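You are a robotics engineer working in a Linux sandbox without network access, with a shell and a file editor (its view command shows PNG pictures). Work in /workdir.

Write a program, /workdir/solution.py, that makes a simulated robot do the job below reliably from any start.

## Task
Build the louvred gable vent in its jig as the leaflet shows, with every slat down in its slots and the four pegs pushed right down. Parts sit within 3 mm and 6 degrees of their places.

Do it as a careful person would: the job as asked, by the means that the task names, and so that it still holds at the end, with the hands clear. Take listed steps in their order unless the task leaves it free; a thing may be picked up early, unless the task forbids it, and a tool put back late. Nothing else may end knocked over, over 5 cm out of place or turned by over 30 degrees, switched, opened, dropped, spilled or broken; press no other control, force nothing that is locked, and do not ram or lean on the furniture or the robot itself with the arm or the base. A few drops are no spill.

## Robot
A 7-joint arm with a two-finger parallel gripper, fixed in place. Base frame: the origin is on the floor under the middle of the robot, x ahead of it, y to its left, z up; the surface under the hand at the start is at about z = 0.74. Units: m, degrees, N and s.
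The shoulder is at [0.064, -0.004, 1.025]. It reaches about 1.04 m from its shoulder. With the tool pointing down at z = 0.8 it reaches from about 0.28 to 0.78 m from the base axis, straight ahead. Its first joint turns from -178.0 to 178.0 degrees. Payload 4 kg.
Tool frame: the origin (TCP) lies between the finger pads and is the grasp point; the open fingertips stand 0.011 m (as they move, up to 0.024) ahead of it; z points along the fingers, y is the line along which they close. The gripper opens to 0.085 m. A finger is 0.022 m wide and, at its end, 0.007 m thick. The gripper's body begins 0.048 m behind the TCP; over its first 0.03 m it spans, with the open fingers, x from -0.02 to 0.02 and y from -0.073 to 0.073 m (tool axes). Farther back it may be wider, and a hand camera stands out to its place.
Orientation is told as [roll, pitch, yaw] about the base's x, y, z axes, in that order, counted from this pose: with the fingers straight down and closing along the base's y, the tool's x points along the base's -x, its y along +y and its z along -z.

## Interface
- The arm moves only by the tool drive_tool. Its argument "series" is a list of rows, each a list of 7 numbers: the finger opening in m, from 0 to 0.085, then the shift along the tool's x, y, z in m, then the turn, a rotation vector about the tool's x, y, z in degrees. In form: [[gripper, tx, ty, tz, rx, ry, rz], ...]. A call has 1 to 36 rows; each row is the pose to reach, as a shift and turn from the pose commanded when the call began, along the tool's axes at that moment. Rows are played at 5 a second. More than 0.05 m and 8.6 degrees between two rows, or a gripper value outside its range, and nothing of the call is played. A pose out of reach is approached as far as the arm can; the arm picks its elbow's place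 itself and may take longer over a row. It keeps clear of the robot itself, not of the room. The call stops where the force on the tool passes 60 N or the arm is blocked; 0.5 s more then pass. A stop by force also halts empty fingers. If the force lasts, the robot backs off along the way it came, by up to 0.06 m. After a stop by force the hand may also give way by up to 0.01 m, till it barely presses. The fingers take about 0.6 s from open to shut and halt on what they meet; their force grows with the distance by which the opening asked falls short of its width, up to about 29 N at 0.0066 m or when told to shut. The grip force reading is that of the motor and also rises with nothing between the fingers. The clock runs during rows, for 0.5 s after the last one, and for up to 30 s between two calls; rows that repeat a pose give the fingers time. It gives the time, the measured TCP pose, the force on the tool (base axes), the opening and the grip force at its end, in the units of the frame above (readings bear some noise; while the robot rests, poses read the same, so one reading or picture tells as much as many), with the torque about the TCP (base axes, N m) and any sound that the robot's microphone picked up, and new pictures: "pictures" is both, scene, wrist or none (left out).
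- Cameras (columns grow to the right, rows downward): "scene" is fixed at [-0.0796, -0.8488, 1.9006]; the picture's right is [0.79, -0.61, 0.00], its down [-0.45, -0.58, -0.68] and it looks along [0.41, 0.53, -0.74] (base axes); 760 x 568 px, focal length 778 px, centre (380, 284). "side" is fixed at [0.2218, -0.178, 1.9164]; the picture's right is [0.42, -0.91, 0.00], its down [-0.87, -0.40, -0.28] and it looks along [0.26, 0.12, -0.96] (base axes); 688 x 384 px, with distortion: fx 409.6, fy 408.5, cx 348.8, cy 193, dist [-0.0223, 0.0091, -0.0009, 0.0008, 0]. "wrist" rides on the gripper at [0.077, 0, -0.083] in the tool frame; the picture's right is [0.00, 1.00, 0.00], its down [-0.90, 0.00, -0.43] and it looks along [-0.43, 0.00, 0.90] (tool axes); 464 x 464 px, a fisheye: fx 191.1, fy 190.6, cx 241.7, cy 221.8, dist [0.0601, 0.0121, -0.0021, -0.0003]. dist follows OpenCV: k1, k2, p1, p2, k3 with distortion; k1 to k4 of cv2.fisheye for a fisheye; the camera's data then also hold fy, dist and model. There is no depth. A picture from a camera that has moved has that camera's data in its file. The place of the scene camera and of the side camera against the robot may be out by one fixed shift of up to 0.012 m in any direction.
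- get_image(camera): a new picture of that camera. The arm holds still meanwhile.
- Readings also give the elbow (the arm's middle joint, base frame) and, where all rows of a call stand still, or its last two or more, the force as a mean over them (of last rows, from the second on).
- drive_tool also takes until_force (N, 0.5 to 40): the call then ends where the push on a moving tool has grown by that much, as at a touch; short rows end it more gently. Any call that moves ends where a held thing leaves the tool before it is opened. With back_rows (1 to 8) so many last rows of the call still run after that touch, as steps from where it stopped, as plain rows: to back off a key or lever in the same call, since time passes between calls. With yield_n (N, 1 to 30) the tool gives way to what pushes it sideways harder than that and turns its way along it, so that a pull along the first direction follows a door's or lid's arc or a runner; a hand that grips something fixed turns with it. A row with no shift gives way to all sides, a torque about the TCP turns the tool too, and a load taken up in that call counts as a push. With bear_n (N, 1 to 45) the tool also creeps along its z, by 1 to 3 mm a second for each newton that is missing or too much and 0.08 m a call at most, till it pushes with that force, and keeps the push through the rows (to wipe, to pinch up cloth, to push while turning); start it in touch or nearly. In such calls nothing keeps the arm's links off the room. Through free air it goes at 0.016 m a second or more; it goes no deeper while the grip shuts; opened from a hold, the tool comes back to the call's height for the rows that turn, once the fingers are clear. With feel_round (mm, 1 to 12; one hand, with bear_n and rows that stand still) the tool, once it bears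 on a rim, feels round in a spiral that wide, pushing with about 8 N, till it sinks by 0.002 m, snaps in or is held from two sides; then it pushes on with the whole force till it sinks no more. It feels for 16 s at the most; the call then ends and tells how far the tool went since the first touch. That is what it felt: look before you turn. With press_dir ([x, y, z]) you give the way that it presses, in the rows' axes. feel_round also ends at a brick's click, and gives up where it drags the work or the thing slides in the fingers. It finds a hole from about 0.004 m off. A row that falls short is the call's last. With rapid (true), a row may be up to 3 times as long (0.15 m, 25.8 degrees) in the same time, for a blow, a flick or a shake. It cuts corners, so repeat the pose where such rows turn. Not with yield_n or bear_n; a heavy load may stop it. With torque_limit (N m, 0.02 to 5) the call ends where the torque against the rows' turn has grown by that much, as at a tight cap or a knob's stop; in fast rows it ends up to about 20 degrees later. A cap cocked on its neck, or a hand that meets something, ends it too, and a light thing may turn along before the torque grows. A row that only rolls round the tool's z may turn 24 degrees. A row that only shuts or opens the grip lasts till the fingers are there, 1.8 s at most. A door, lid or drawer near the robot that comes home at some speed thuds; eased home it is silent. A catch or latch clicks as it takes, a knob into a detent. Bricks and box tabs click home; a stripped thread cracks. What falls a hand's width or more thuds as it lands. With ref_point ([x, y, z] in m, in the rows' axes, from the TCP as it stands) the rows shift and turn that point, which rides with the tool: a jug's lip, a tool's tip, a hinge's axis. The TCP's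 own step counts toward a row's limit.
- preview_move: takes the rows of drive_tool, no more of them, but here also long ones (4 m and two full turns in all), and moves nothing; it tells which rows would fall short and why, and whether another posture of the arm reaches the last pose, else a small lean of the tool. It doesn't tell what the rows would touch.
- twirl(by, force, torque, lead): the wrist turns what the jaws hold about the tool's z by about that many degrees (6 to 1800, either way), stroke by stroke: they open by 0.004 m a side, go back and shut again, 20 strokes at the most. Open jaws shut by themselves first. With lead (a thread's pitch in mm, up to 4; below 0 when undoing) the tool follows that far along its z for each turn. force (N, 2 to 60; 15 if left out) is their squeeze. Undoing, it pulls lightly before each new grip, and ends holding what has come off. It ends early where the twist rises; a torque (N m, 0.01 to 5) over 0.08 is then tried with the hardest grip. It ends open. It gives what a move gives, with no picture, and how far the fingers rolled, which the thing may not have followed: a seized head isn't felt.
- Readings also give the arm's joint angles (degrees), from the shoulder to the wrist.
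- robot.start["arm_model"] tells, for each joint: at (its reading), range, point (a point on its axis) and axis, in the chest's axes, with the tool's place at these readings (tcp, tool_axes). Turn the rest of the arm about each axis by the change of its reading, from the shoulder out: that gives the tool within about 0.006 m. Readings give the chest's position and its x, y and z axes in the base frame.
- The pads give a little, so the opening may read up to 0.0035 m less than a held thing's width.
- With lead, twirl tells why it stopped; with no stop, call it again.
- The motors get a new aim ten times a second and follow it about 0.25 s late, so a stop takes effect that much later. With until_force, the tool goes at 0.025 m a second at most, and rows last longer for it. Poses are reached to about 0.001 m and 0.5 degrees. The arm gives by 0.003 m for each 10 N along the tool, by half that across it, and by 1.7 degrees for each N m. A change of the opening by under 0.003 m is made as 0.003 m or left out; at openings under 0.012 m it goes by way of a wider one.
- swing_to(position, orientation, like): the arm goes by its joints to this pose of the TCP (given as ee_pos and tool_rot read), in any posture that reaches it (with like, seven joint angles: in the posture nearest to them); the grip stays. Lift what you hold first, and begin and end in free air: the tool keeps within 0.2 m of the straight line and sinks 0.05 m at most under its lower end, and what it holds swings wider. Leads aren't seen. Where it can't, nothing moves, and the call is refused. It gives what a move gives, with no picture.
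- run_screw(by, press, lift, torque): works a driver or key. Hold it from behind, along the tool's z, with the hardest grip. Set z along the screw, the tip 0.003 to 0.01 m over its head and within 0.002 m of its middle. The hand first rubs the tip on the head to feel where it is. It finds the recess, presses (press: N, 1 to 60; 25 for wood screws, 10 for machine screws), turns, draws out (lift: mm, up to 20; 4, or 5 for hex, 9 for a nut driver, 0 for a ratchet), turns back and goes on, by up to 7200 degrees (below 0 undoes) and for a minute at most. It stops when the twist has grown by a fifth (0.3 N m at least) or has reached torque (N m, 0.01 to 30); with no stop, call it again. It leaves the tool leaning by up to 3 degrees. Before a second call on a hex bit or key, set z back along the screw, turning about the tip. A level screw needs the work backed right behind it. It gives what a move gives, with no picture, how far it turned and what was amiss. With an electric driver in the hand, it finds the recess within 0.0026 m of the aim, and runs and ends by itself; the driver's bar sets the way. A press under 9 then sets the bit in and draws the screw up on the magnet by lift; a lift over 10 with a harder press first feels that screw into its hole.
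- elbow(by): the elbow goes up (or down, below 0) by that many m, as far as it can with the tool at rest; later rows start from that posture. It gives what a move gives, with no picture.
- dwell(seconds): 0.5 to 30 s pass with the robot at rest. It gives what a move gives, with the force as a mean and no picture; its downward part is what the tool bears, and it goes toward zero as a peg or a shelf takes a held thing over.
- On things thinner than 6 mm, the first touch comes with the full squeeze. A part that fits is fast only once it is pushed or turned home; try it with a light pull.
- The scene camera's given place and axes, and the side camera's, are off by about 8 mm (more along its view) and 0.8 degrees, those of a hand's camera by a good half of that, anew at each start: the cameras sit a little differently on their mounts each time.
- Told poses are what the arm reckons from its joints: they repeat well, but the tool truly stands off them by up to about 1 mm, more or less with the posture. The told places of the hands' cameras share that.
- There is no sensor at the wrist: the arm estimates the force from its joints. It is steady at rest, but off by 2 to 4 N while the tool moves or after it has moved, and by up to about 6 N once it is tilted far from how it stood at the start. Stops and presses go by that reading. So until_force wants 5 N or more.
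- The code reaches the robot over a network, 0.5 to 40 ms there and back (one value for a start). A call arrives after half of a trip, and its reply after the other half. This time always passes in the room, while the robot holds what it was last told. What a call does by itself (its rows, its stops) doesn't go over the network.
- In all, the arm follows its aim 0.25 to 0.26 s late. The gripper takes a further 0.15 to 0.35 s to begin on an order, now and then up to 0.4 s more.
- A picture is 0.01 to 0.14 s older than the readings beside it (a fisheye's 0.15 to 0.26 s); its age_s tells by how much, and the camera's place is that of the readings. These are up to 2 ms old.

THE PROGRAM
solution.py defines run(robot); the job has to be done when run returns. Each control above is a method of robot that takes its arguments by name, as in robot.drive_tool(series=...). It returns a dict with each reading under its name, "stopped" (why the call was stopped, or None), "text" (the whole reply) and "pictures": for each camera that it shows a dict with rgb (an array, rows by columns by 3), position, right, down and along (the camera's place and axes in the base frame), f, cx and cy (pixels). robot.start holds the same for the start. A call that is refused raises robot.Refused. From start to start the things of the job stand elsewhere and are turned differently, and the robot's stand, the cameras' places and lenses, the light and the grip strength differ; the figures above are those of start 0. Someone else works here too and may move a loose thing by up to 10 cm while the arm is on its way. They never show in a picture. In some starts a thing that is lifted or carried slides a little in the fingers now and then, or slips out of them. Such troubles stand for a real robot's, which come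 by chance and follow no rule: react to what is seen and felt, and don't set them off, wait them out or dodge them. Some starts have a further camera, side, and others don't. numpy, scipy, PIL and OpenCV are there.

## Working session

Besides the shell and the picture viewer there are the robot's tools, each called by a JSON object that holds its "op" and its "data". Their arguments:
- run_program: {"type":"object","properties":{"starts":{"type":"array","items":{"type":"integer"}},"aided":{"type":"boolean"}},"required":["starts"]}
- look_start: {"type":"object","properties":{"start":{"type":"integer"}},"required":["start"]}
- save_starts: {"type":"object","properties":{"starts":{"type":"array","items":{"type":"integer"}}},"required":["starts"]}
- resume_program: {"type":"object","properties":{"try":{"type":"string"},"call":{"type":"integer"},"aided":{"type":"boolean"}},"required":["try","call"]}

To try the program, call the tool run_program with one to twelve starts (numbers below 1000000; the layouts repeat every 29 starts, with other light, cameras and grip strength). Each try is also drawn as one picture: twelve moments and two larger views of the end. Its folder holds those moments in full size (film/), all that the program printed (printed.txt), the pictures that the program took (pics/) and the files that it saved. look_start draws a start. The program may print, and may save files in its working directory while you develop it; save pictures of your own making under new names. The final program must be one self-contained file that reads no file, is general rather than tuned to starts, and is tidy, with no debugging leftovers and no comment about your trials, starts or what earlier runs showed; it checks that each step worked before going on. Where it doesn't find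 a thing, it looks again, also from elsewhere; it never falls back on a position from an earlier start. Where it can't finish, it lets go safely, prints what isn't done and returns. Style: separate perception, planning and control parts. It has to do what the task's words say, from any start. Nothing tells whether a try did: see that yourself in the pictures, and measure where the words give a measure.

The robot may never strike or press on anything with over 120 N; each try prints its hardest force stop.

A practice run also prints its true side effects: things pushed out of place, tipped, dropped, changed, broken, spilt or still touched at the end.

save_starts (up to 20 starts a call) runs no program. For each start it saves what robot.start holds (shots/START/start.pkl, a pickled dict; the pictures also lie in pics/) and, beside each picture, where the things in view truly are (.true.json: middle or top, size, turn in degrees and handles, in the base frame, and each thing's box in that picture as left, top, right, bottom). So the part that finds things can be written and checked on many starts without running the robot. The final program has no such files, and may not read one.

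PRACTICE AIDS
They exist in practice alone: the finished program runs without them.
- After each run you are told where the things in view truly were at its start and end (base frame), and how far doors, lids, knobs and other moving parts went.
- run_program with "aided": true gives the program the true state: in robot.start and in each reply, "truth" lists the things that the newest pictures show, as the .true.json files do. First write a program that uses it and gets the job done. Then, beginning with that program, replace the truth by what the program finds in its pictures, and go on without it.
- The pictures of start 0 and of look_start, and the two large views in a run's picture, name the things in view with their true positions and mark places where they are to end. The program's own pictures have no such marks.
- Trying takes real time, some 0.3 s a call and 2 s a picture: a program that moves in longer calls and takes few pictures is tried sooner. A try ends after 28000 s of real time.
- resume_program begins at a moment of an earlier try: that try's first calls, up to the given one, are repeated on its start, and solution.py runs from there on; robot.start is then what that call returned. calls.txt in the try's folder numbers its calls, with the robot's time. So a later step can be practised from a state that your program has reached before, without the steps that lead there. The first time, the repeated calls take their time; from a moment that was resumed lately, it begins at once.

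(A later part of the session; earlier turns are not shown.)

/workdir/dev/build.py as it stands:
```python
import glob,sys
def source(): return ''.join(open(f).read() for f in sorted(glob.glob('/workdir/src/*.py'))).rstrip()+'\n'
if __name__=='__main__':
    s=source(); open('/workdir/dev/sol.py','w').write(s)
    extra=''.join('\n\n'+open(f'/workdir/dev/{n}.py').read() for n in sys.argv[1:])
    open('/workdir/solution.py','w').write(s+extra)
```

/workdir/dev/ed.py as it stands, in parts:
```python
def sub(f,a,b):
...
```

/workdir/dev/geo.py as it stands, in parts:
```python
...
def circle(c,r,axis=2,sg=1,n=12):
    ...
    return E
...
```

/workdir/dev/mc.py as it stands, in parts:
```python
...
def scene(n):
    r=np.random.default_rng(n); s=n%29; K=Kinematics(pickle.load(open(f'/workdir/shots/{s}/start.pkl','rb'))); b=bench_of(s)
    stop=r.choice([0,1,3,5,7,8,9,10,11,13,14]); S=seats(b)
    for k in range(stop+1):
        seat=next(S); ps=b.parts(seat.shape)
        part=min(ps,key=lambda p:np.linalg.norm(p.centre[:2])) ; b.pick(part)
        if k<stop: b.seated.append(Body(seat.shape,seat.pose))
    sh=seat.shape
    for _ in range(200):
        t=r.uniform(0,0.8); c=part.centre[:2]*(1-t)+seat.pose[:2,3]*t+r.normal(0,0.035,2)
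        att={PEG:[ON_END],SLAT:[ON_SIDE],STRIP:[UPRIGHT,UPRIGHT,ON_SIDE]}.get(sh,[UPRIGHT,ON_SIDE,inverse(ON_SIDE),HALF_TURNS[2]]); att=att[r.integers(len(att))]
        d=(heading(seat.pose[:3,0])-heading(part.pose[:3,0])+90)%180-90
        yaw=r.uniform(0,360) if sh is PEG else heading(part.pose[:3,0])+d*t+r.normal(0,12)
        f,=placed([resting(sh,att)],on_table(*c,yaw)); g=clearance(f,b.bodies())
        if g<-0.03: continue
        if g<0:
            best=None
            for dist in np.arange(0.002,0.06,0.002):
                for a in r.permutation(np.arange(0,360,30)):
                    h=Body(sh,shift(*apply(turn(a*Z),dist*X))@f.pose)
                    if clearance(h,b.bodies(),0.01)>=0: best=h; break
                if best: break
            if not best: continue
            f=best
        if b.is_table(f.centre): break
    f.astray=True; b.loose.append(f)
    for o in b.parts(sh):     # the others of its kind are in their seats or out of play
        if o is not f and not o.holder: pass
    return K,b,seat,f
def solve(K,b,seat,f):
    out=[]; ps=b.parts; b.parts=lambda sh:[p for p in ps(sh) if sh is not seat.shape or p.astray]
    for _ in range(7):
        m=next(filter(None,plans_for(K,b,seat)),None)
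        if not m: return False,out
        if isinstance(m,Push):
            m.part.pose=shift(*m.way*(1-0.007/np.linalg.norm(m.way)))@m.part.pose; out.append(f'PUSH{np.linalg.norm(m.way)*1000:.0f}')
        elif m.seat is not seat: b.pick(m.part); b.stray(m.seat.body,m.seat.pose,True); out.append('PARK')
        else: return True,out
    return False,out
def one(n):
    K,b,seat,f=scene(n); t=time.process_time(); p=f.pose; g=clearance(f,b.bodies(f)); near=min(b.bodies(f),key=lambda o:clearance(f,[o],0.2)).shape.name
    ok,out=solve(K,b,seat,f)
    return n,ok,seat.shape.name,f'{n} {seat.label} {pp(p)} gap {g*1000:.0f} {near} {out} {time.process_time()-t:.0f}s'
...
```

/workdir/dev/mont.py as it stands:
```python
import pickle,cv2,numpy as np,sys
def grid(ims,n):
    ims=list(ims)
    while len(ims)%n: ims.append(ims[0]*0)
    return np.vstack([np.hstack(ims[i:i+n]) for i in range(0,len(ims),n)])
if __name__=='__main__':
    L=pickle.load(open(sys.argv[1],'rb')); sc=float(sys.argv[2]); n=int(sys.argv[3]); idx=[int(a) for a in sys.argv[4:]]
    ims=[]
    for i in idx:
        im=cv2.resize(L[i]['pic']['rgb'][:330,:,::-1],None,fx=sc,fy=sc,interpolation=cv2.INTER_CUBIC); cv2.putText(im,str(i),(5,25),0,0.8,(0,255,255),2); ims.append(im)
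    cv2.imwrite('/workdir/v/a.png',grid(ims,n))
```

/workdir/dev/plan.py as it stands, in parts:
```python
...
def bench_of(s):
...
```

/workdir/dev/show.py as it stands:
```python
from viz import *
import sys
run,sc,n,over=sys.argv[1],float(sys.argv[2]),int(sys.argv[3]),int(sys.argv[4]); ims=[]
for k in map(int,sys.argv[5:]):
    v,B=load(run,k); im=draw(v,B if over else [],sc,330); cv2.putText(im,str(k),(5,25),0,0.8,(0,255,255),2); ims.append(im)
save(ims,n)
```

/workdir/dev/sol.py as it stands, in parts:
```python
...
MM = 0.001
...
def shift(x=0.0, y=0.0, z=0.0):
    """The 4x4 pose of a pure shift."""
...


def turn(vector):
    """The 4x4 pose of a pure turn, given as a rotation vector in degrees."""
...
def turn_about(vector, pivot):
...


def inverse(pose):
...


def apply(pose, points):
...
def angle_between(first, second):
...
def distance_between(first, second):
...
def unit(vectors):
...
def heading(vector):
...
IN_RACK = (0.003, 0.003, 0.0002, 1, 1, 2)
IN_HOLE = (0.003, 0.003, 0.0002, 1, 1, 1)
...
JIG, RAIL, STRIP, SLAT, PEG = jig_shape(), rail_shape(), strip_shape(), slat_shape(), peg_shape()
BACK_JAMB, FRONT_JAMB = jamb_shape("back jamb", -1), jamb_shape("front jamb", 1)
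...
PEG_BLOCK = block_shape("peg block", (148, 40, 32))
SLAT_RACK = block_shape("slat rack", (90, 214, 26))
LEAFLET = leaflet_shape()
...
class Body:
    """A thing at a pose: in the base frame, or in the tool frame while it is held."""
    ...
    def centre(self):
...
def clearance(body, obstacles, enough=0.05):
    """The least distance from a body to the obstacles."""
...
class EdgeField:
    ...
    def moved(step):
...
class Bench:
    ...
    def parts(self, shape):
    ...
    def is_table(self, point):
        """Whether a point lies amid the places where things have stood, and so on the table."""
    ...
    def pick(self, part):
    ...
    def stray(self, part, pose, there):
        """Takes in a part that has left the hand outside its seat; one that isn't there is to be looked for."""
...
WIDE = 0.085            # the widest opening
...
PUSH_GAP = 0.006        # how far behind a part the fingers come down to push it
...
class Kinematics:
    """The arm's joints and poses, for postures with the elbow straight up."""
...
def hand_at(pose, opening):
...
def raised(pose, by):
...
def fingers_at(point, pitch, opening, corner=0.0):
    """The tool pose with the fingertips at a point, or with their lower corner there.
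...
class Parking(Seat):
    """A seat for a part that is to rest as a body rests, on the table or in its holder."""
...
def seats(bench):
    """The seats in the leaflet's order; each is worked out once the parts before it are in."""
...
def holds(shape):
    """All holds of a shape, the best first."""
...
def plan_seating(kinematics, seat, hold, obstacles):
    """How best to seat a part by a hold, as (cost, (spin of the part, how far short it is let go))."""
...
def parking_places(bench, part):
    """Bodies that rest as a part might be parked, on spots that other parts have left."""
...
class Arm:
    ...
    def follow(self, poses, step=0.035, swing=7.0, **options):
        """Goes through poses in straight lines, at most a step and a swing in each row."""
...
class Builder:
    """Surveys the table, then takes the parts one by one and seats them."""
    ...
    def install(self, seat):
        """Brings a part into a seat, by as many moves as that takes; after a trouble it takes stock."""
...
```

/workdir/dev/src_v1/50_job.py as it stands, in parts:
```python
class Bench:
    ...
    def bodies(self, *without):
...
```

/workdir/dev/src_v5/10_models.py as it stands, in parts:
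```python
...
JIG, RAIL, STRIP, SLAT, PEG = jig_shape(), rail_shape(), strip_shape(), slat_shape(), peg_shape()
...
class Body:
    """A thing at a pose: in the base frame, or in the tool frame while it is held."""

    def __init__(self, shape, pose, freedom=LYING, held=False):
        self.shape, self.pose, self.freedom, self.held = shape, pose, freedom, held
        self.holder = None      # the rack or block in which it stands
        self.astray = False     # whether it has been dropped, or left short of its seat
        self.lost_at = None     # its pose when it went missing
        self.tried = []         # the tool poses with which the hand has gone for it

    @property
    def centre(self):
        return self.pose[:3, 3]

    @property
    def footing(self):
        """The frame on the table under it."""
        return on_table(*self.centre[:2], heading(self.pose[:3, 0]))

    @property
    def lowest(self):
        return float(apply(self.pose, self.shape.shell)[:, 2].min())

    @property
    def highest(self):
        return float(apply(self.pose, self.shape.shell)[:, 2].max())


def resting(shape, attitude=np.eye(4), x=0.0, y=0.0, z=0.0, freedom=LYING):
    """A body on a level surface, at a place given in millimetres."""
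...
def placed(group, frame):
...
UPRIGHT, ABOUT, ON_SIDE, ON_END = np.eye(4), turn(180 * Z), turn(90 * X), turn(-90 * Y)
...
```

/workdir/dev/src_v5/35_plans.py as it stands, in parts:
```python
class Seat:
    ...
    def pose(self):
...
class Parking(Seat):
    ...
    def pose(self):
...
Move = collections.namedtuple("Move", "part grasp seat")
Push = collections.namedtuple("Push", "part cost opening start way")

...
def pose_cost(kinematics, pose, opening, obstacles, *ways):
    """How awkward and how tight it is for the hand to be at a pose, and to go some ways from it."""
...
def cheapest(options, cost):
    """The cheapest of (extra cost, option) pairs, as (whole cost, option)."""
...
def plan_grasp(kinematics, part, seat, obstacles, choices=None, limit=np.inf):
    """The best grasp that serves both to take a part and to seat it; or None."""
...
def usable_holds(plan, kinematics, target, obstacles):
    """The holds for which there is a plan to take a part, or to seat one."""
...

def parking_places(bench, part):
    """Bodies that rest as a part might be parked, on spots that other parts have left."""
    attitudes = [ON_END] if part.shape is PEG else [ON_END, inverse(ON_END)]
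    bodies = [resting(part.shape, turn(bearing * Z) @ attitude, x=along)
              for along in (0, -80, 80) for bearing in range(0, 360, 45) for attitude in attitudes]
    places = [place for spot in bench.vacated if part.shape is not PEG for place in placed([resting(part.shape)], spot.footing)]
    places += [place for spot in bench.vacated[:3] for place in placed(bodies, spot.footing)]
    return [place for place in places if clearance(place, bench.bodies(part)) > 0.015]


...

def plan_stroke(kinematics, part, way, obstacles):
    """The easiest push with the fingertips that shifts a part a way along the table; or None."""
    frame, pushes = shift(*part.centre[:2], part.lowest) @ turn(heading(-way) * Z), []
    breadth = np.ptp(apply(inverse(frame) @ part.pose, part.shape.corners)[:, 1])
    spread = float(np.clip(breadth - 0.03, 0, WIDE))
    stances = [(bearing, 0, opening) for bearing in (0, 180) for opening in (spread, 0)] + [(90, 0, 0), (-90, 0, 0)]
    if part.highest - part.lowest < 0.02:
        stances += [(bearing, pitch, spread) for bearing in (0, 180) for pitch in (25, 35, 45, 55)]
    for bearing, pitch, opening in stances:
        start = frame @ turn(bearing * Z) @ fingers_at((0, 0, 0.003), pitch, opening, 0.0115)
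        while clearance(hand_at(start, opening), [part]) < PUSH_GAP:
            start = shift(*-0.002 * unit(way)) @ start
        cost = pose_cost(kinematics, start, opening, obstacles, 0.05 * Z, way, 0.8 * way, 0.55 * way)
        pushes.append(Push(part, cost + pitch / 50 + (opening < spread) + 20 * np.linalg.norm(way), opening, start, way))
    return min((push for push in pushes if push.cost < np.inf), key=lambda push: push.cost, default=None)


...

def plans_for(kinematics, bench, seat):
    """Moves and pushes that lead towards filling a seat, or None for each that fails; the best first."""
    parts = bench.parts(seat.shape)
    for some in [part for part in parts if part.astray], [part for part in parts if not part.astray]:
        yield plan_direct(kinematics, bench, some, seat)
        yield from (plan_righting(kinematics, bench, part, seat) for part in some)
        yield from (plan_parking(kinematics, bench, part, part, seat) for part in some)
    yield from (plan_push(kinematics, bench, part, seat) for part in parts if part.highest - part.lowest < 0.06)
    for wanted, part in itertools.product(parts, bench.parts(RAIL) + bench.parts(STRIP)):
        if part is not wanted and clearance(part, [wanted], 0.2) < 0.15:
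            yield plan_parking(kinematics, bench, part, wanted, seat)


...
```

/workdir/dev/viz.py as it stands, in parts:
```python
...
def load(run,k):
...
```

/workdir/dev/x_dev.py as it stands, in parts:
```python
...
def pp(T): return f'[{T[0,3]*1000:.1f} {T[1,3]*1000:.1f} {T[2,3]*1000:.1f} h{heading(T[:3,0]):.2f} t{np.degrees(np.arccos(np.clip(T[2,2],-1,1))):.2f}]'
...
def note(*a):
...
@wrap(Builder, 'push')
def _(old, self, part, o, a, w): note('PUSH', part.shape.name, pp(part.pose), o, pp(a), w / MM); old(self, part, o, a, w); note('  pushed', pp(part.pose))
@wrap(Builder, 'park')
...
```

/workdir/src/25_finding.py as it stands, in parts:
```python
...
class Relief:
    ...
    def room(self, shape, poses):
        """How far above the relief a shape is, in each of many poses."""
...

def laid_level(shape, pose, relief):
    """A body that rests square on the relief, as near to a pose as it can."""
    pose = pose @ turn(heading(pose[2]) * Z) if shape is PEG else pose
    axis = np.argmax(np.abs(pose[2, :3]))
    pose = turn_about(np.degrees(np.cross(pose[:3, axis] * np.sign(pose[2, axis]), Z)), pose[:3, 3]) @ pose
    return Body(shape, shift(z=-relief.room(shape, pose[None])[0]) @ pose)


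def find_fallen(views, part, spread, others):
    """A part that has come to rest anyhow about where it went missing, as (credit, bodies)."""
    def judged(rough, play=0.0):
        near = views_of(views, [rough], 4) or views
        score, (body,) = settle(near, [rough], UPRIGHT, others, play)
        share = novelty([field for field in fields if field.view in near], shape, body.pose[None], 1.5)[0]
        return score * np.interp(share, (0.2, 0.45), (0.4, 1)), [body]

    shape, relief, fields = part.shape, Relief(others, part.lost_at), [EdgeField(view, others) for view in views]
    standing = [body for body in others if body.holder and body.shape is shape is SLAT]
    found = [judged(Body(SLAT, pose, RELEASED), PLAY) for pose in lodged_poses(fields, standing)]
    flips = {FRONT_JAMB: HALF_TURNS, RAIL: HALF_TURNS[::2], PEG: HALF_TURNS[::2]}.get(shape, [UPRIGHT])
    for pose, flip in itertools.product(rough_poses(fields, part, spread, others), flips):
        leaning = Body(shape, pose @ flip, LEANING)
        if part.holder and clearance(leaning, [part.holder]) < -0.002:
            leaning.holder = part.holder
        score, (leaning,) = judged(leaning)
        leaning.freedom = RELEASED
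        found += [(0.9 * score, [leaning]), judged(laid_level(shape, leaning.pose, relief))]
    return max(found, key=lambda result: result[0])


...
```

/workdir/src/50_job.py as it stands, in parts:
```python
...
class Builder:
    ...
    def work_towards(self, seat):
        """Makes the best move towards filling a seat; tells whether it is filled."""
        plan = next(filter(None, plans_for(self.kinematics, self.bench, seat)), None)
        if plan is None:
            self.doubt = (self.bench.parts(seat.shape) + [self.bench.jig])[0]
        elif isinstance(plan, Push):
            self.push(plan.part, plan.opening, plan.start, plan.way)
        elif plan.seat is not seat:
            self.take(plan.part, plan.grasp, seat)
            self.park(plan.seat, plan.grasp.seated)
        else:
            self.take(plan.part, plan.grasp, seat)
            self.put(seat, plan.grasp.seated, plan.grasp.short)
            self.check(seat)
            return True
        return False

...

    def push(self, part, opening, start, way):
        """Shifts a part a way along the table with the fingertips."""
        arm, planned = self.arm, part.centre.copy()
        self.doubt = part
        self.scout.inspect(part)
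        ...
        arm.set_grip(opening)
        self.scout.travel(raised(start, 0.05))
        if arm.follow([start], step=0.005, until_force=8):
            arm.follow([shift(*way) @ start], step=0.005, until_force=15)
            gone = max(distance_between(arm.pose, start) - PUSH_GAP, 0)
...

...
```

```bash
cd /workdir/dev; python3 - <<'E'
from ed import sub
s=open('/workdir/src/35_plans.py').read()
a=s.index('def plan_stroke('); b=s.index('def plans_for(')
new='''def stances(part, direction):
    """Ways to set the fingertips behind a part, or on it, to shift it: (cost, (opening, tool pose, whether on it))."""
    def backed_off(tool, opening, back, room):
        while clearance(hand_at(tool, opening), [part]) < room:
            tool = shift(*0.002 * back) @ tool
        return tool

    frame, height = shift(*part.centre[:2], part.lowest) @ turn(heading(-direction) * Z), part.highest - part.lowest
    length, breadth, _ = np.ptp(apply(inverse(frame) @ part.pose, part.shape.corners), axis=0)
    spread, along = float(np.clip(breadth - 0.03, 0, WIDE)), part.pose[:3, np.argmax(part.shape.size)]
    ways = [(bearing, 0, opening) for bearing in (0, 180) for opening in (spread, 0)] + [(90, 0, 0), (-90, 0, 0)]
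    ways += [(bearing, pitch, spread) for bearing in (0, 180) for pitch in (25, 35, 45, 55) if height < 0.02]
    for bearing, pitch, opening in ways if abs(np.sin(np.radians(2 * (heading(along) - heading(direction))))) < 0.5 else ():
        tool = frame @ turn(bearing * Z) @ fingers_at((0, 0, 0.003), pitch, opening, 0.0115)
        yield pitch / 50 + (opening < spread), (opening, backed_off(tool, opening, -direction, PUSH_GAP), False)
    aside = max(np.sort(part.shape.size)[1] / 4, 0.007)
    for bearing, x, y in itertools.product((0, 90, 180, 270), (0, -0.3, 0.3), (0, -1, 1)) if height < length else ():
        point = part.centre + x * part.shape.size.max() * along + y * aside * np.cross(Z, along)
        tool = shift(*point) @ turn((heading(along) + bearing) * Z) @ fingers_at((0, 0, 0), 0, 0.0)
        yield 1 + abs(x) + abs(y) / 3, (0.0, backed_off(tool, 0.0, Z, 0.0), True)


def plan_push(kinematics, bench, part, seat):
    """A stroke of the fingertips that brings a lying part to where it is easier to take for a seat; or None."""
    def awkwardness(body):
        usable = usable_holds(plan_taking, kinematics, body, obstacles)
        grasp = plan_grasp(kinematics, body, seat, obstacles, usable)
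        crowding = sum(0.1 - clearance(body, [other], 0.1) for other in obstacles)
        return grasp.cost if grasp else 8 + 20 / len(usable) if usable else 30 + 100 * crowding

    def effort(opening, start, _):
        return pose_cost(kinematics, start, opening, obstacles, 0.05 * Z, way, 0.8 * way, 0.55 * way) + 20 * length

    obstacles, best, limit = bench.bodies(part), None, np.inf
    along, present = unit(part.pose[:3, np.argmax(part.shape.size)] * [1, 1, 0]), awkwardness(part)
    for angle in 0, 180, 90, 270, 45, 135, 225, 315:
        direction, costs = apply(turn(angle * Z), along), [present]
        options = list(stances(part, direction))
        for length in np.arange(0.02, 0.26, 0.02):
            way = length * direction
            moved, (cost, stance) = Body(part.shape, shift(*way) @ part.pose), cheapest(options, effort)
            if cost >= limit or clearance(moved, obstacles) < -0.002 or not bench.is_table(moved.centre):
                break
            costs.append(awkwardness(moved))
            if max(costs[-2:]) < min(present, limit - cost):
                best, limit = Push(part, way, *stance), cost + max(costs[-2:])
    return best


'''
open('/workdir/src/35_plans.py','w').write(s[:a]+new+s[b:])
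sub('35_plans.py','"part cost opening start way")','"part way opening start dragging")')
sub('50_job.py','self.push(plan.part, plan.opening, plan.start, plan.way)','self.push(*plan)')
sub('50_job.py','''    def push(self, part, opening, start, way):
        """Shifts a part a way along the table with the fingertips."""''','''    def push(self, part, way, opening, start, dragging):
        """Shifts a part a way along the table, with the fingertips behind it or pressed on it."""''')
sub('50_job.py','''        if arm.follow([start], step=0.005, until_force=8):
''','''        if dragging:
            arm.follow([raised(start, -0.008)], step=0.004, until_force=5, touching=True)
            start = raised(arm.pose, -0.002)
            arm.follow([start, shift(*way) @ start], step=0.005, until_force=25, touching=True)
            part.pose = shift(*(arm.pose - start)[:2, 3]) @ part.pose
        elif arm.follow([start], step=0.005, until_force=8):
''')
s=open('x_dev.py').read()
s=s.replace("def _(old, self, part, o, a, w): note('PUSH', part.shape.name, pp(part.pose), o, pp(a), w / MM); old(self, part, o, a, w);","def _(old, self, part, w, o, a, d): note('PUSH', 'drag' if d else '', part.shape.name, pp(part.pose), o, pp(a), w / MM); old(self, part, w, o, a, d);")
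open('x_dev.py','w').write(s)
s=open('mc.py').read()
a=s.index('def solve'); b=s.index('def one')
s=s[:a]+'''def solve(K,b,seat,f,S):
    out=[]
    while True:
        for _ in range(9):
            m=next(filter(None,plans_for(K,b,seat)),None)
            if not m: return False,out
            if isinstance(m,Push):
                m.part.pose=shift(*m.way*(1-0.007*(not m.dragging)/np.linalg.norm(m.way)))@m.part.pose; out.append(f'{"DRAG" if m.dragging else "PUSH"}{np.linalg.norm(m.way)*1000:.0f}')
            elif m.seat is not seat: b.pick(m.part); b.stray(m.seat.body,m.seat.pose,True); out.append('PARK')
            else: break
        else: return False,out
        if m.part.astray and m.part.shape is f.shape: return True,out
        b.pick(m.part); b.seated.append(Body(seat.shape,seat.pose)); out.append('.'); seat=next(S)
'''+s[b:]
s=s.replace('return K,b,seat,f','return K,b,seat,f,S').replace('K,b,seat,f=scene','K,b,seat,f,S=scene').replace('solve(K,b,seat,f)\n','solve(K,b,seat,f,S)\n')
open('mc.py','w').write(s)
E
python3 build.py x_dev; time OMP_NUM_THREADS=1 timeout 570 python3 mc.py 20 26 30 32 38 48 53 54 60 72 73 80 83
```

```text
OK   26 peg 3 [317.2 501.5 746.0 h-67.28 t90.00] gap 1 slat rack ['.', 'DRAG60'] 17s
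OK   20 peg 3 [344.8 309.7 746.0 h147.30 t90.00] gap 1 jig ['.', 'DRAG100'] 45s
FAIL 30 slat 1 [324.8 448.1 744.0 h60.98 t90.00] gap 0 slat ['.', '.', '.', '.', '.', 'DRAG100'] 32s
FAIL 38 slat 3 [257.5 515.5 744.0 h43.80 t90.00] gap 0 slat ['.', '.', '.'] 7s
FAIL 48 slat 1 [454.1 520.0 744.0 h55.01 t90.00] gap 2 slat rack ['.', '.', '.', '.', '.'] 6s
OK   32 peg 3 [406.1 -12.3 746.0 h-112.82 t90.00] gap 1 jig ['.', 'DRAG180'] 28s
FAIL 54 slat 5 [738.8 161.0 744.0 h16.55 t90.00] gap 1 slat rack ['.', 'PUSH100'] 6s
OK   53 peg 1 [274.2 438.0 746.0 h62.28 t90.00] gap 0 jig ['.', '.', '.', 'DRAG80'] 19s
FAIL 60 slat 1 [315.8 586.8 744.0 h53.87 t90.00] gap 1 slat rack ['.', '.', '.', '.', '.', 'PUSH40'] 12s
OK   72 peg 4 [165.2 550.0 746.0 h109.28 t90.00] gap 1 peg block ['DRAG140'] 18s
OK   73 peg 3 [363.1 -49.0 746.0 h11.52 t90.00] gap 12 peg block ['.', 'DRAG120'] 15s
OK   83 peg 1 [429.5 193.3 746.0 h123.39 t90.00] gap 0 peg block ['.', '.', '.', 'DRAG40'] 32s
OK   80 peg 3 [516.9 243.0 746.0 h-149.14 t90.00] gap 1 peg block ['.', 'DRAG60', 'PARK'] 39s
{'peg': '0/8', 'slat': '5/5'} 30 38 48 54 60
real	2m27.323s
user	4m44.547s
sys	0m0.184s
```

```bash
cd /workdir/dev; cat > t63.py <<'E'
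from plan import *
for s in range(0,29,2):
    K=Kinematics(pickle.load(open(f'/workdir/shots/{s}/start.pkl','rb'))); b=bench_of(s); out=[]
    for k,seat in enumerate(seats(b)):
        if k>6: break
        b.pick(b.parts(seat.shape)[0])
        if k:
            H=[h for h in holds(SLAT) if h.width>0.03]
            c=[(plan_seating(K,seat,h,b.bodies()),h) for h in H]; ok=[(round(x[0]+h.cost,1),x[1][1]) for x,h in c if x[0]<np.inf]
            out.append(f'{len(ok)}/{len(H)} {min(ok) if ok else ""}')
        b.seated.append(Body(seat.shape,seat.pose))
    print(s,b.jig.centre[:2].round(2),round(heading(b.jig.pose[:3,0])),*out)
E
OMP_NUM_THREADS=1 python3 t63.py
```

```text
0 [ 0.54 -0.03] -90 32/50 (3.0, 0.01) 0/50  0/50  0/50  0/50  0/50 
2 [0.44 0.39] -45 32/50 (3.0, 0.01) 0/50  0/50  0/50  0/50  0/50 
4 [0.51 0.32] -45 32/50 (3.0, 0.01) 0/50  0/50  0/50  0/50  0/50 
6 [ 0.54 -0.13] -90 31/50 (3.0, 0.01) 0/50  0/50  0/50  0/50  0/50 
8 [ 0.53 -0.13] -90 31/50 (3.0, 0.01) 0/50  0/50  0/50  0/50  0/50 
10 [0.51 0.39] -45 32/50 (3.0, 0.01) 0/50  0/50  0/50  0/50  0/50 
12 [0.51 0.32] -45 32/50 (3.0, 0.01) 0/50  0/50  0/50  0/50  0/50 
14 [0.44 0.46] -45 32/50 (3.2, 0.01) 0/50  0/50  0/50  0/50  0/50 
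16 [0.54 0.02] -90 32/50 (3.0, 0.01) 0/50  0/50  0/50  0/50  0/50 
18 [0.51 0.32] -45 32/50 (3.0, 0.01) 0/50  0/50  0/50  0/50  0/50 
20 [0.51 0.32] -45 32/50 (3.0, 0.01) 0/50  0/50  0/50  0/50  0/50 
22 [ 0.54 -0.03] -90 32/50 (3.0, 0.01) 0/50  0/50  0/50  0/50  0/50 
24 [0.47 0.36] -45 32/50 (3.0, 0.01) 0/50  0/50  0/50  0/50  0/50 
26 [0.54 0.36] -45 32/50 (3.0, 0.01) 0/50  0/50  0/50  0/50  0/50 
28 [0.51 0.32] -45 32/50 (3.0, 0.01) 0/50  0/50  0/50  0/50  0/50 
```

```bash
cd /workdir/dev; cat > top.py <<'E'
from sol import *
def top(b,hi=(),hands=(),sc=600):
    im=np.full((560,560,3),255,np.uint8); c=b.jig.centre[:2]
    def px(P): return np.column_stack([280-(P[:,1]-c[1])*sc,300-(P[:,0]-c[0])*sc]).astype(np.int32)
    for x in sorted(b.bodies(),key=lambda x:x.highest):
        col=(0,0,255) if x in hi else (200,200,200) if x.shape is LEAFLET else (90,170,210)
        for lo,h in x.shape.boxes:
            H=cv2.convexHull(px(apply(x.pose,np.array(list(itertools.product(*zip(lo,h))))))); cv2.fillConvexPoly(im,H,col); cv2.polylines(im,[H],True,(0,0,0))
    corners=[apply(x.pose,x.shape.corners) for x in b.bodies()+b.vacated]; cv2.polylines(im,[cv2.convexHull(px(np.vstack(corners)))],True,(0,160,0))
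    cv2.circle(im,tuple(px(np.zeros((1,3)))[0].tolist()),20,(0,0,0),2)
    return im
E
cat > t64.py <<'E'
from mc import *
from top import top
from mont import grid
ims=[]
for n in map(int,sys.argv[1:]):
    K,b,seat,f,S=scene(n); ok,out=solve(K,b,seat,f,S); f=[p for p in b.loose if p.astray][0] if not ok else f
    rest=b.bodies(f); T=usable_holds(plan_taking,K,f,rest); P=parking_places(b,f)
    pit=sorted({round(np.degrees(np.arccos(min(1,abs(h.pose[1,2]))))) for h in T})
    print(n,ok,out,len(T),pit,len(P),sum(bool(plan_grasp(K,f,Parking(p),rest,T)) for p in P))
    im=top(b,[f]); cv2.putText(im,str(n),(5,25),0,0.8,(0,0,0),2); ims.append(im)
cv2.imwrite('/workdir/v/a.png',grid(ims,3))
E
OMP_NUM_THREADS=1 python3 t64.py 30 38 48 54 60
```

```text
30 False ['.', '.', '.', '.', '.', 'DRAG100'] 13 [0, 5, 10] 37 0
38 False ['.', '.', '.'] 0 [] 49 0
48 False ['.', '.', '.', '.', '.'] 0 [] 45 0
54 False ['.', 'PUSH100'] 1 [20] 45 0
60 False ['.', '.', '.', '.', '.', 'PUSH40'] 6 [0, 5, 10, 15, 20] 49 0
```

View /workdir/v/a.png

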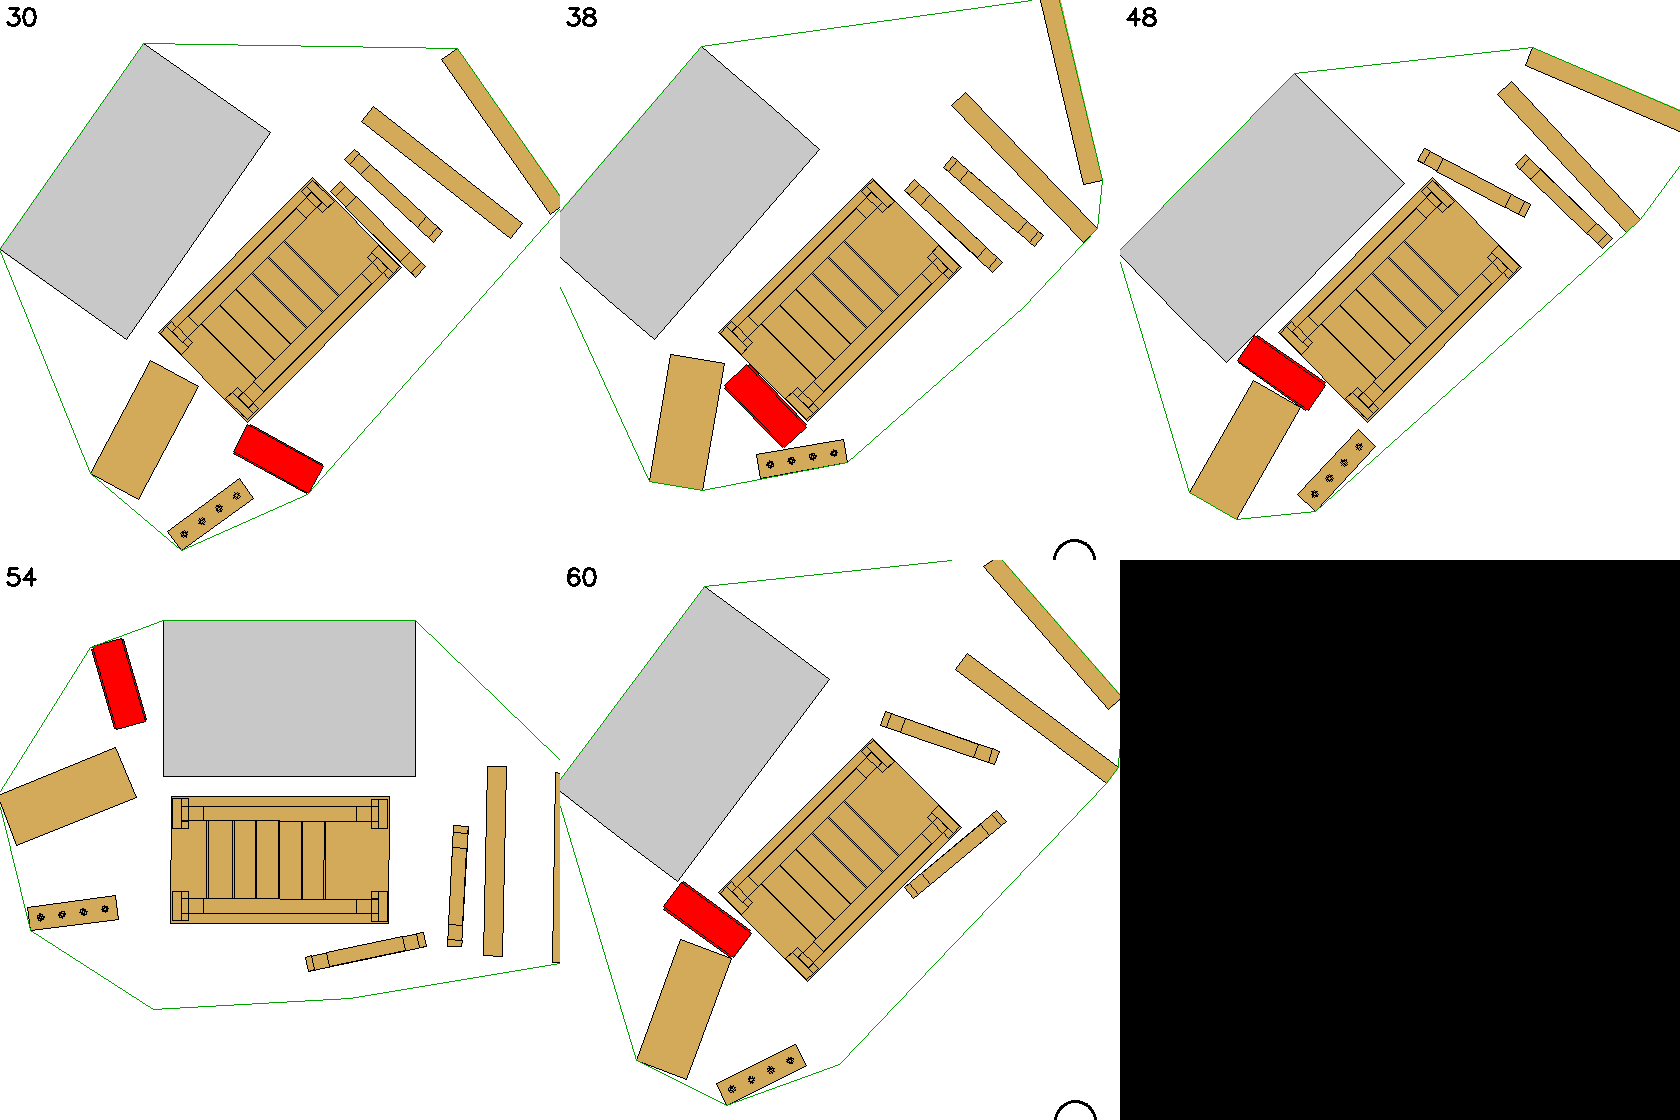

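```bash
cd /workdir/dev; python3 - <<'E'
from ed import sub
sub('25_finding.py','''def laid_level(shape, pose, relief):
    """A body that rests square on the relief, as near to a pose as it can."""
    pose = pose @ turn(heading(pose[2]) * Z) if shape is PEG else pose
    axis = np.argmax(np.abs(pose[2, :3]))
    pose = turn_about(np.degrees(np.cross(pose[:3, axis] * np.sign(pose[2, axis]), Z)), pose[:3, 3]) @ pose
    return Body(shape, shift(z=-relief.room(shape, pose[None])[0]) @ pose)
''','''def laid_level(body, relief):
    """A body that rests square on the relief, as near to another's pose as it can."""
    pose = shift(*body.centre) @ body.level_attitude
    return Body(body.shape, shift(z=-relief.room(body.shape, pose[None])[0]) @ pose)
''')
sub('25_finding.py','judged(laid_level(shape, leaning.pose, relief))','judged(laid_level(leaning, relief))')
sub('10_models.py','''    @property
    def lowest(self):''','''    @property
    def level_attitude(self):
        """Its turn in space, if it sank down on the face that is lowest."""
        attitude = shift(*-self.centre) @ self.pose
        if self.shape is PEG:
            attitude = attitude @ turn(heading(attitude[2]) * Z)
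        axis = np.argmax(np.abs(attitude[2, :3]))
        up = attitude[:3, axis] * np.sign(attitude[2, axis])
        return turn(np.degrees(np.arccos(min(up[2], 1))) * unit(np.cross(up, Z))) @ attitude

    @property
    def lowest(self):''')
sub('35_plans.py','''def parking_places(bench, part):
    """Bodies that rest as a part might be parked, on spots that other parts have left."""
    attitudes = [ON_END] if part.shape is PEG else [ON_END, inverse(ON_END)]
    bodies = [resting(part.shape, turn(bearing * Z) @ attitude, x=along)
              for along in (0, -80, 80) for bearing in range(0, 360, 45) for attitude in attitudes]
    places = [place for spot in bench.vacated if part.shape is not PEG for place in placed([resting(part.shape)], spot.footing)]
    places += [place for spot in bench.vacated[:3] for place in placed(bodies, spot.footing)]
    return [place for place in places if clearance(place, bench.bodies(part)) > 0.015]
''','''def parking_places(bench, part, attitudes, bearings=range(0, 360, 45)):
    """Bodies that rest as a part might be parked, on spots that other parts have left."""
    bodies = [resting(part.shape, turn(bearing * Z) @ attitude, x=along)
              for along in (0, -80, 80) for bearing in bearings for attitude in attitudes]
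    places = [place for spot in bench.vacated for place in placed(bodies, spot.footing)]
    return [place for place in places if clearance(place, bench.bodies(part)) > 0.015 and bench.is_table(place.centre)]
''')
E
grep -n "parking_places\|vacated" ../src/*.py
```

```text
../src/25_finding.py:272:        self.vacated = []       # the parts that have been taken off the table, as they stood
../src/25_finding.py:282:        corners = [apply(body.pose, body.shape.corners) for body in self.bodies() + self.vacated]
../src/25_finding.py:297:            self.vacated.append(Body(part.shape, part.pose))
../src/35_plans.py:193:def parking_places(bench, part, attitudes, bearings=range(0, 360, 45)):
../src/35_plans.py:197:    places = [place for spot in bench.vacated for place in placed(bodies, spot.footing)]
../src/35_plans.py:206:    for place in parking_places(bench, part):
```

```bash
cd /workdir/dev; python3 - <<'E'
from ed import sub
sub('35_plans.py','''def parking_places(bench, part, attitudes, bearings=range(0, 360, 45)):
    """Bodies that rest as a part might be parked, on spots that other parts have left."""
    bodies = [resting(part.shape, turn(bearing * Z) @ attitude, x=along)
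              for along in (0, -80, 80) for bearing in bearings for attitude in attitudes]
    places = [place for spot in bench.vacated for place in placed(bodies, spot.footing)]
    return [place for place in places if clearance(place, bench.bodies(part)) > 0.015 and bench.is_table(place.centre)]
''','''def parking_places(bench, part, attitudes):
    """Bodies that rest as a part might be parked, upright or in some attitudes, on spots that others have left."""
    upright = [] if part.shape is PEG else [resting(part.shape)]
    turned = [resting(part.shape, turn(bearing * Z) @ attitude, x=along)
              for along in (0, -80, 80) for bearing in range(0, 360, 45) for attitude in attitudes]
    places = [place for bodies, spots in ((upright, bench.vacated), (turned, bench.vacated[:3]))
              for spot in spots for place in placed(bodies, spot.footing)]
    return [place for place in places if clearance(place, bench.bodies(part)) > 0.015]
''')
sub('35_plans.py','    for place in parking_places(bench, part):','    for place in parking_places(bench, part, [ON_END] if part.shape is PEG else [ON_END, inverse(ON_END)]):')
sub('35_plans.py','''def stances(part, direction):''','''def awkwardness(kinematics, part, seat, obstacles):
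    """The cost of a grasp that brings a part to a seat; without one, a higher figure for how hemmed in it is."""
    usable = usable_holds(plan_taking, kinematics, part, obstacles)
    grasp = plan_grasp(kinematics, part, seat, obstacles, usable)
    crowding = sum(0.1 - clearance(part, [other], 0.1) for other in obstacles)
    return grasp.cost if grasp else 8 + 20 / len(usable) if usable else 30 + 100 * crowding


def plan_clearing(kinematics, bench, part, seat):
    """A move that takes a part out of a tight spot and lays it down where it is easier to take; or None."""
    obstacles, best = bench.bodies(part), None
    usable = usable_holds(plan_taking, kinematics, part, obstacles)
    limit = awkwardness(kinematics, part, seat, obstacles) - 0.1
    for place in parking_places(bench, part, [part.level_attitude]):
        grasp = plan_grasp(kinematics, part, Parking(place), obstacles, usable)
        cost = awkwardness(kinematics, place, seat, obstacles) if grasp else np.inf
        if cost < limit:
            best, limit = Move(part, grasp, Parking(place)), cost
    return best


def stances(part, direction):''')
sub('35_plans.py','''    def awkwardness(body):
        usable = usable_holds(plan_taking, kinematics, body, obstacles)
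        grasp = plan_grasp(kinematics, body, seat, obstacles, usable)
        crowding = sum(0.1 - clearance(body, [other], 0.1) for other in obstacles)
        return grasp.cost if grasp else 8 + 20 / len(usable) if usable else 30 + 100 * crowding

''','')
sub('35_plans.py','''    along, present = unit(part.pose[:3, np.argmax(part.shape.size)] * [1, 1, 0]), awkwardness(part)
''','''    along, present = unit(part.axis * [1, 1, 0]), awkwardness(kinematics, part, seat, obstacles)
''')
sub('35_plans.py','costs.append(awkwardness(moved))','costs.append(awkwardness(kinematics, moved, seat, obstacles))')
sub('35_plans.py','spread, along = float(np.clip(breadth - 0.03, 0, WIDE)), part.pose[:3, np.argmax(part.shape.size)]','spread, along = float(np.clip(breadth - 0.03, 0, WIDE)), part.axis')
sub('10_models.py','''    @property
    def footing(self):''','''    @property
    def axis(self):
        """The direction of its length."""
        return self.pose[:3, np.argmax(self.shape.size)]

    @property
    def footing(self):''')
sub('35_plans.py','''    yield from (plan_push(kinematics, bench, part, seat) for part in parts if part.highest - part.lowest < 0.06)
''','''    for plan in plan_clearing, plan_push:
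        yield from (plan(kinematics, bench, part, seat) for part in parts if part.highest - part.lowest < 0.06)
''')
E
python3 build.py x_dev;  time OMP_NUM_THREADS=1 timeout 570 python3 mc.py 30 38 48 54 60 57
```

```text
FAIL 38 slat 3 [257.5 515.5 744.0 h43.80 t90.00] gap 0 slat ['.', '.', '.'] 8s
FAIL 48 slat 1 [454.1 520.0 744.0 h55.01 t90.00] gap 2 slat rack ['.', '.', '.', '.', '.'] 6s
FAIL 54 slat 5 [738.8 161.0 744.0 h16.55 t90.00] gap 1 slat rack ['.', 'PUSH100'] 7s
OK   30 slat 1 [324.8 448.1 744.0 h60.98 t90.00] gap 0 slat ['.', '.', '.', '.', '.', 'PARK', 'PARK'] 32s
FAIL 57 front jamb [399.4 203.4 765.0 h-30.76 t180.00] gap 1 jig [] 45s
OK   60 slat 1 [315.8 586.8 744.0 h53.87 t90.00] gap 1 slat rack ['.', '.', '.', '.', '.', 'PUSH40', 'PARK', 'PARK'] 63s
{'slat': '3/5', 'front jamb': '1/1'} 38 48 54 57
real	1m30.658s
user	2m48.994s
sys	0m0.132s
```

```bash
cd /workdir/dev; cat x_peg.py x_look.py | head -70; sed -n 398,404p ../runs/020_start308/calls.txt | cut -c1-200; python3 - <<'E'
import pickle
r=pickle.load(open('/workdir/runs/020_start308/view113.pkl','rb')); print(r['call'],[n for n,p,h in r['bodies']])
E
```

```text
def run(robot):
    robot.start['arm_model']=pickle.load(open('/workdir/shots/7/start.pkl','rb'))['arm_model']
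    robot=Spy(robot); arm=Arm(robot); arm.grip=0.0
    T=arm.aim; note(pp(T))
    for k in range(1,17):
        arm.play([raised(T,-0.002*k)]*2,touching=True); note(k*2,(arm.pose-T)[:3,3]*1000,arm.reading['force'],arm.reading['stopped'],arm.reading['text'][-60:] if 'sound' in arm.reading['text'] else '')
        if arm.reading['force'][2]>45: break
    arm.play([arm.aim],pictures='both')
@wrap(Builder, 'install')
def _(old, self, seat):
    if seat.label in ('slat 3', 'slat 6', 'peg 1', 'peg 4') and self.bench.parts(seat.shape):
        self.doubt = self.bench.parts(seat.shape)[0].centre; note('LOOK', seat.label)
    old(self, seat)
398 944.5 s drive_tool
399 946.0 s drive_tool
400 946.8 s drive_tool
401 954.0 s drive_tool
402 955.2 s drive_tool
403 960.4 s drive_tool
404 962.4 s drive_tool
405 ['jig', 'leaflet', 'back jamb', 'front jamb', 'slat', 'slat', 'slat', 'slat', 'slat', 'slat', 'rail', 'rail', 'cover strip', 'cover strip', 'peg', 'peg', 'peg', 'slat rack', 'peg block', 'peg']
```

```bash
cd /workdir/dev; cat > mkres.py <<'E'
# python3 mkres.py RUN VIEW NSEATED : writes x_res.py, which goes on from a recorded bench
import sys,pickle
run,k,n=sys.argv[1],int(sys.argv[2]),int(sys.argv[3]); start=int(run.split('start')[1])
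open('x_res.py','w').write(f'''
_old_run = run
def run(robot):
    robot.start['arm_model'] = pickle.load(open('/workdir/shots/{start%29}/start.pkl', 'rb'))['arm_model']
    _old_run(robot)
def _resume(self):
    SH = {{s.name: s for s in (JIG, RAIL, STRIP, SLAT, PEG, BACK_JAMB, FRONT_JAMB, PEG_BLOCK, SLAT_RACK, LEAFLET)}}
    r = pickle.load(open('/workdir/runs/{run}/view{k:03d}.pkl', 'rb')); first = pickle.load(open('/workdir/runs/{run}/view015.pkl', 'rb'))
    B = [Body(SH[n], p) for n, p, h in r['bodies'] if not h]; b = self.bench; self.arm.eye.pose, self.arm.eye.cast = r['eye'], r['cast']
    b.missing, b.jig, b.fixtures, done, b.loose = [], B[0], B[:2], B[2:2 + {n} + 1], B[2 + {n} + 1:]
    F = [Body(SH[n], p) for n, p, h in first['bodies']]
    for x in b.loose:
        h = {{SLAT: SLAT_RACK, PEG: PEG_BLOCK}}.get(x.shape)
        if min(distance_between(x.pose, f.pose) + angle_between(x.pose, f.pose) * MM for f in F if f.shape is x.shape) > 0.01: x.astray, x.lost_at = True, x.pose
        elif h: x.holder, x.freedom = b.parts(h)[0], IN_RACK if x.shape is SLAT else IN_HOLE
    b.vacated = [f for sh in (FRONT_JAMB, RAIL, STRIP) for f in F if f.shape is sh and all(distance_between(f.pose, x.pose) > 0.01 for x in b.loose)]
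    b.seated = done[:1]
    for k, seat in enumerate(seats(b)):
        if k < {n}: b.seated.append(done[k + 1]); continue
        self.step = seat.label; self.install(seat)
Builder.build = _resume
''')
E
python3 mkres.py 020_start308 113 14; python3 build.py x_dev x_res; python3 - <<'E'
import pickle
for s in (308%29,13):
    m=pickle.load(open(f'/workdir/shots/{s}/start.pkl','rb')); print(m['arm_model']['point'][:2],m['chest position'])
E
```

```text
[[0.06, 0.0, -0.1284], [0.0615, -0.0052, 0.0]] [-0.0001, 0.0001, 1.0249]
[[0.06, 0.0, -0.1284], [0.0642, -0.0034, 0.0]] [-0.0, -0.0001, 1.0248]
```

{"op": "resume_program", "data": {"try": "020_start308", "call": 402}}

```text
start 308: the program ran to its end; ended at 1142 s after 72 calls; force stops 0; side effects: none; picture: runs/021_start308/film.png
truly, at the start (base frame, m): front jamb middle [0.385, 0.209, 0.765], turned -52.0 degrees; louvre slat middle [0.212, 0.697, 0.776], turned -46.0 degrees; louvre slat middle [0.237, 0.671, 0.776], turned -46.0 degrees; louvre slat middle [0.262, 0.645, 0.776], turned -46.0 degrees; louvre slat middle [0.287, 0.619, 0.776], turned -46.0 degrees; louvre slat middle [0.311, 0.593, 0.776], turned -46.0 degrees; louvre slat middle [0.336, 0.567, 0.776], turned -46.0 degrees; notched rail middle [0.617, 0.116, 0.765], turned 33.0 degrees; notched rail middle [0.696, 0.079, 0.765], turned 43.0 degrees; cover strip middle [0.77, 0.06, 0.747], turned 39.0 degrees; cover strip middle [0.829, -0.063, 0.747], turned -140.0 degrees; tall peg middle [0.127, 0.457, 0.79], turned -24.0 degrees; tall peg middle [0.16, 0.442, 0.79], turned -24.0 degrees; tall peg middle [0.193, 0.427, 0.79], turned -24.0 degrees; tall peg middle [0.226, 0.413, 0.79], turned -24.0 degrees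; narrow peg block middle [0.177, 0.435, 0.756], turned -24.0 degrees
truly, at the end (base frame, m): front jamb middle [0.451, 0.268, 0.777], turned -45.0 degrees; louvre slat middle [0.463, 0.366, 0.777], turned -45.0 degrees; louvre slat middle [0.436, 0.393, 0.777], turned -45.0 degrees; louvre slat middle [0.49, 0.339, 0.777], turned -45.0 degrees; louvre slat middle [0.517, 0.312, 0.777], turned -45.0 degrees; louvre slat middle [0.544, 0.285, 0.777], turned -45.0 degrees; louvre slat middle [0.57, 0.258, 0.777], turned -45.0 degrees; notched rail middle [0.605, 0.223, 0.777], turned 45.0 degrees; notched rail middle [0.407, 0.422, 0.777], turned 45.0 degrees; cover strip middle [0.561, 0.376, 0.81], turned 135.0 degrees; cover strip middle [0.451, 0.268, 0.81], turned -45.0 degrees; tall peg middle [0.55, 0.169, 0.795], turned 139.0 degrees; tall peg middle [0.462, 0.476, 0.795], turned 145.0 degrees; tall peg middle [0.352, 0.367, 0.794], turned 119.0 degrees; tall peg middle [0.659, 0.278, 0.795], turned 146.0 degrees; back jamb middle [0.56, 0.377, 0.777], turned -45.0 degrees
```

```bash
cd /workdir/dev; cut -c1-200 ../runs/021_start308/notes.txt; grep -n "until_force': 25\|until_force': 5" ../runs/021_start308/trace.txt | cut -c1-420
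```

```text
c0 v-1 PUSH drag peg [341.2 537.4 746.0 h-135.79 t90.00] 0 [346.1 532.4 777.5 h-45.77 t180.00] [-28.66 -27.9    0.  ]
c3 v0   confirm peg 1 0.566 [0.0 1.5 -0.4 | 0.28 -0.00 -0.00]
c8 v0   pushed [312.6 511.0 746.0 h-134.26 t90.00]
c8 v0   interim move 24.2
c17 v4   confirm slat rack 4 0.893 [0.0 0.0 -0.2 | -0.00 0.00 0.04]
c17 v4   confirm peg 4 0.582 [0.0 -0.4 -1.8 | -1.05 -0.00 0.00]
c17 v4 peg 4 peg [314.1 512.0 746.0 h-135.69 t90.00] cost 4.51 hold [21.3 0.0 36.8 | 155.88 0.00 -90.00] 0.032 0.02
c19 v5   confirm peg 1 0.299 NO
c22 v6   confirm peg 2 0.349 NO
c26 v6 TROUBLE the fingers missed it | None
c35 v10   confirm slat rack 4 0.908 [-0.0 -0.1 -0.1 | -0.00 -0.00 -0.01]
c35 v10   confirm peg 4 0.308 NO
c35 v10   find_part peg 0.545 [336.8 508.4 746.0 h-143.78 t90.00] last [314.1 512.0 746.0 h-135.69 t90.00]
c49 v17   find_part peg 0.553 [336.4 508.6 746.0 h33.77 t90.00] last [314.1 512.0 746.0 h-135.69 t90.00]
c49 v17 peg 4 peg [336.4 508.6 746.0 h33.77 t90.00] cost 5.74 hold [21.2 0.0 33.1 | 147.45 0.00 -103.24] 0.02 0.02
c51 v18   confirm peg 1 0.514 [0.0 -0.4 0.5 | 1.61 -0.00 -0.00]
c54 v19   confirm peg 2 0.765 [0.0 0.4 -0.3 | 1.52 -0.00 -0.00]
c58 v20   held 0.0116 [-0.2 -0.0 -0.5 | 0.00 -0.25 0.00]
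c60 v21   aim 0.814 [-0.0 0.1 -0.1 | 0.02 -0.00 0.00] bite 10.4
c62 v22   aim 0.836 [0.0 0.0 -0.1 | 0.00 -0.00 -0.00] bite 10.4
c65 v22   down 19.5 [-1.6, 2.1, 1.9]
c71 v22   pressed 0.216
c72 v22 end 1.14e+03 38.4 MB 395
6:6 drive_tool {'series': ([0.0, 0.0004, 0.0003, 0.0582, -0.1999, 0.1003, 0.1693], 15), 'until_force': 5} -> clock: 997.1; ee_pos: [0.3453, 0.5337, 0.7753]; tool_rot: [-0.2, -0.1, 134.4]; force: [-2.9, 0.2, 1.1]; ft_torque: [-0.02, -0.16, 0.09]; opening: 0.0; grip_force: 34.1; joint angles: [72.2, 56.3, 21.6, 70.1, -21.4, 57.2, -93.5]; elbow: [0.1729, 0.333, 1.2561]; joints allow a turn about the tool's z of: [100.0,
7:7 drive_tool {'series': ([0.0, -0.0, 0.04, 0.002, 0.1799, -0.0903, -0.1524], 10), 'until_force': 25} -> clock: 999.6; ee_pos: [0.3174, 0.506, 0.7754]; tool_rot: [-0.4, -0.1, 134.4]; force: [1.0, 1.7, 2.8]; ft_torque: [-0.05, -0.11, 0.01]; opening: 0.0; grip_force: 32.7; joint angles: [74.4, 52.1, 21.2, 80.2, -21.5, 51.2, -92.9]; elbow: [0.1549, 0.32, 1.2819]; joints allow a turn about the tool's z of: [100.0, -320.
```

```bash
cd /workdir/dev; OMP_NUM_THREADS=1 python3 show.py 021_start308 1.3 3 0 0 1 2 4 5 6
```

```text
(no output)
```

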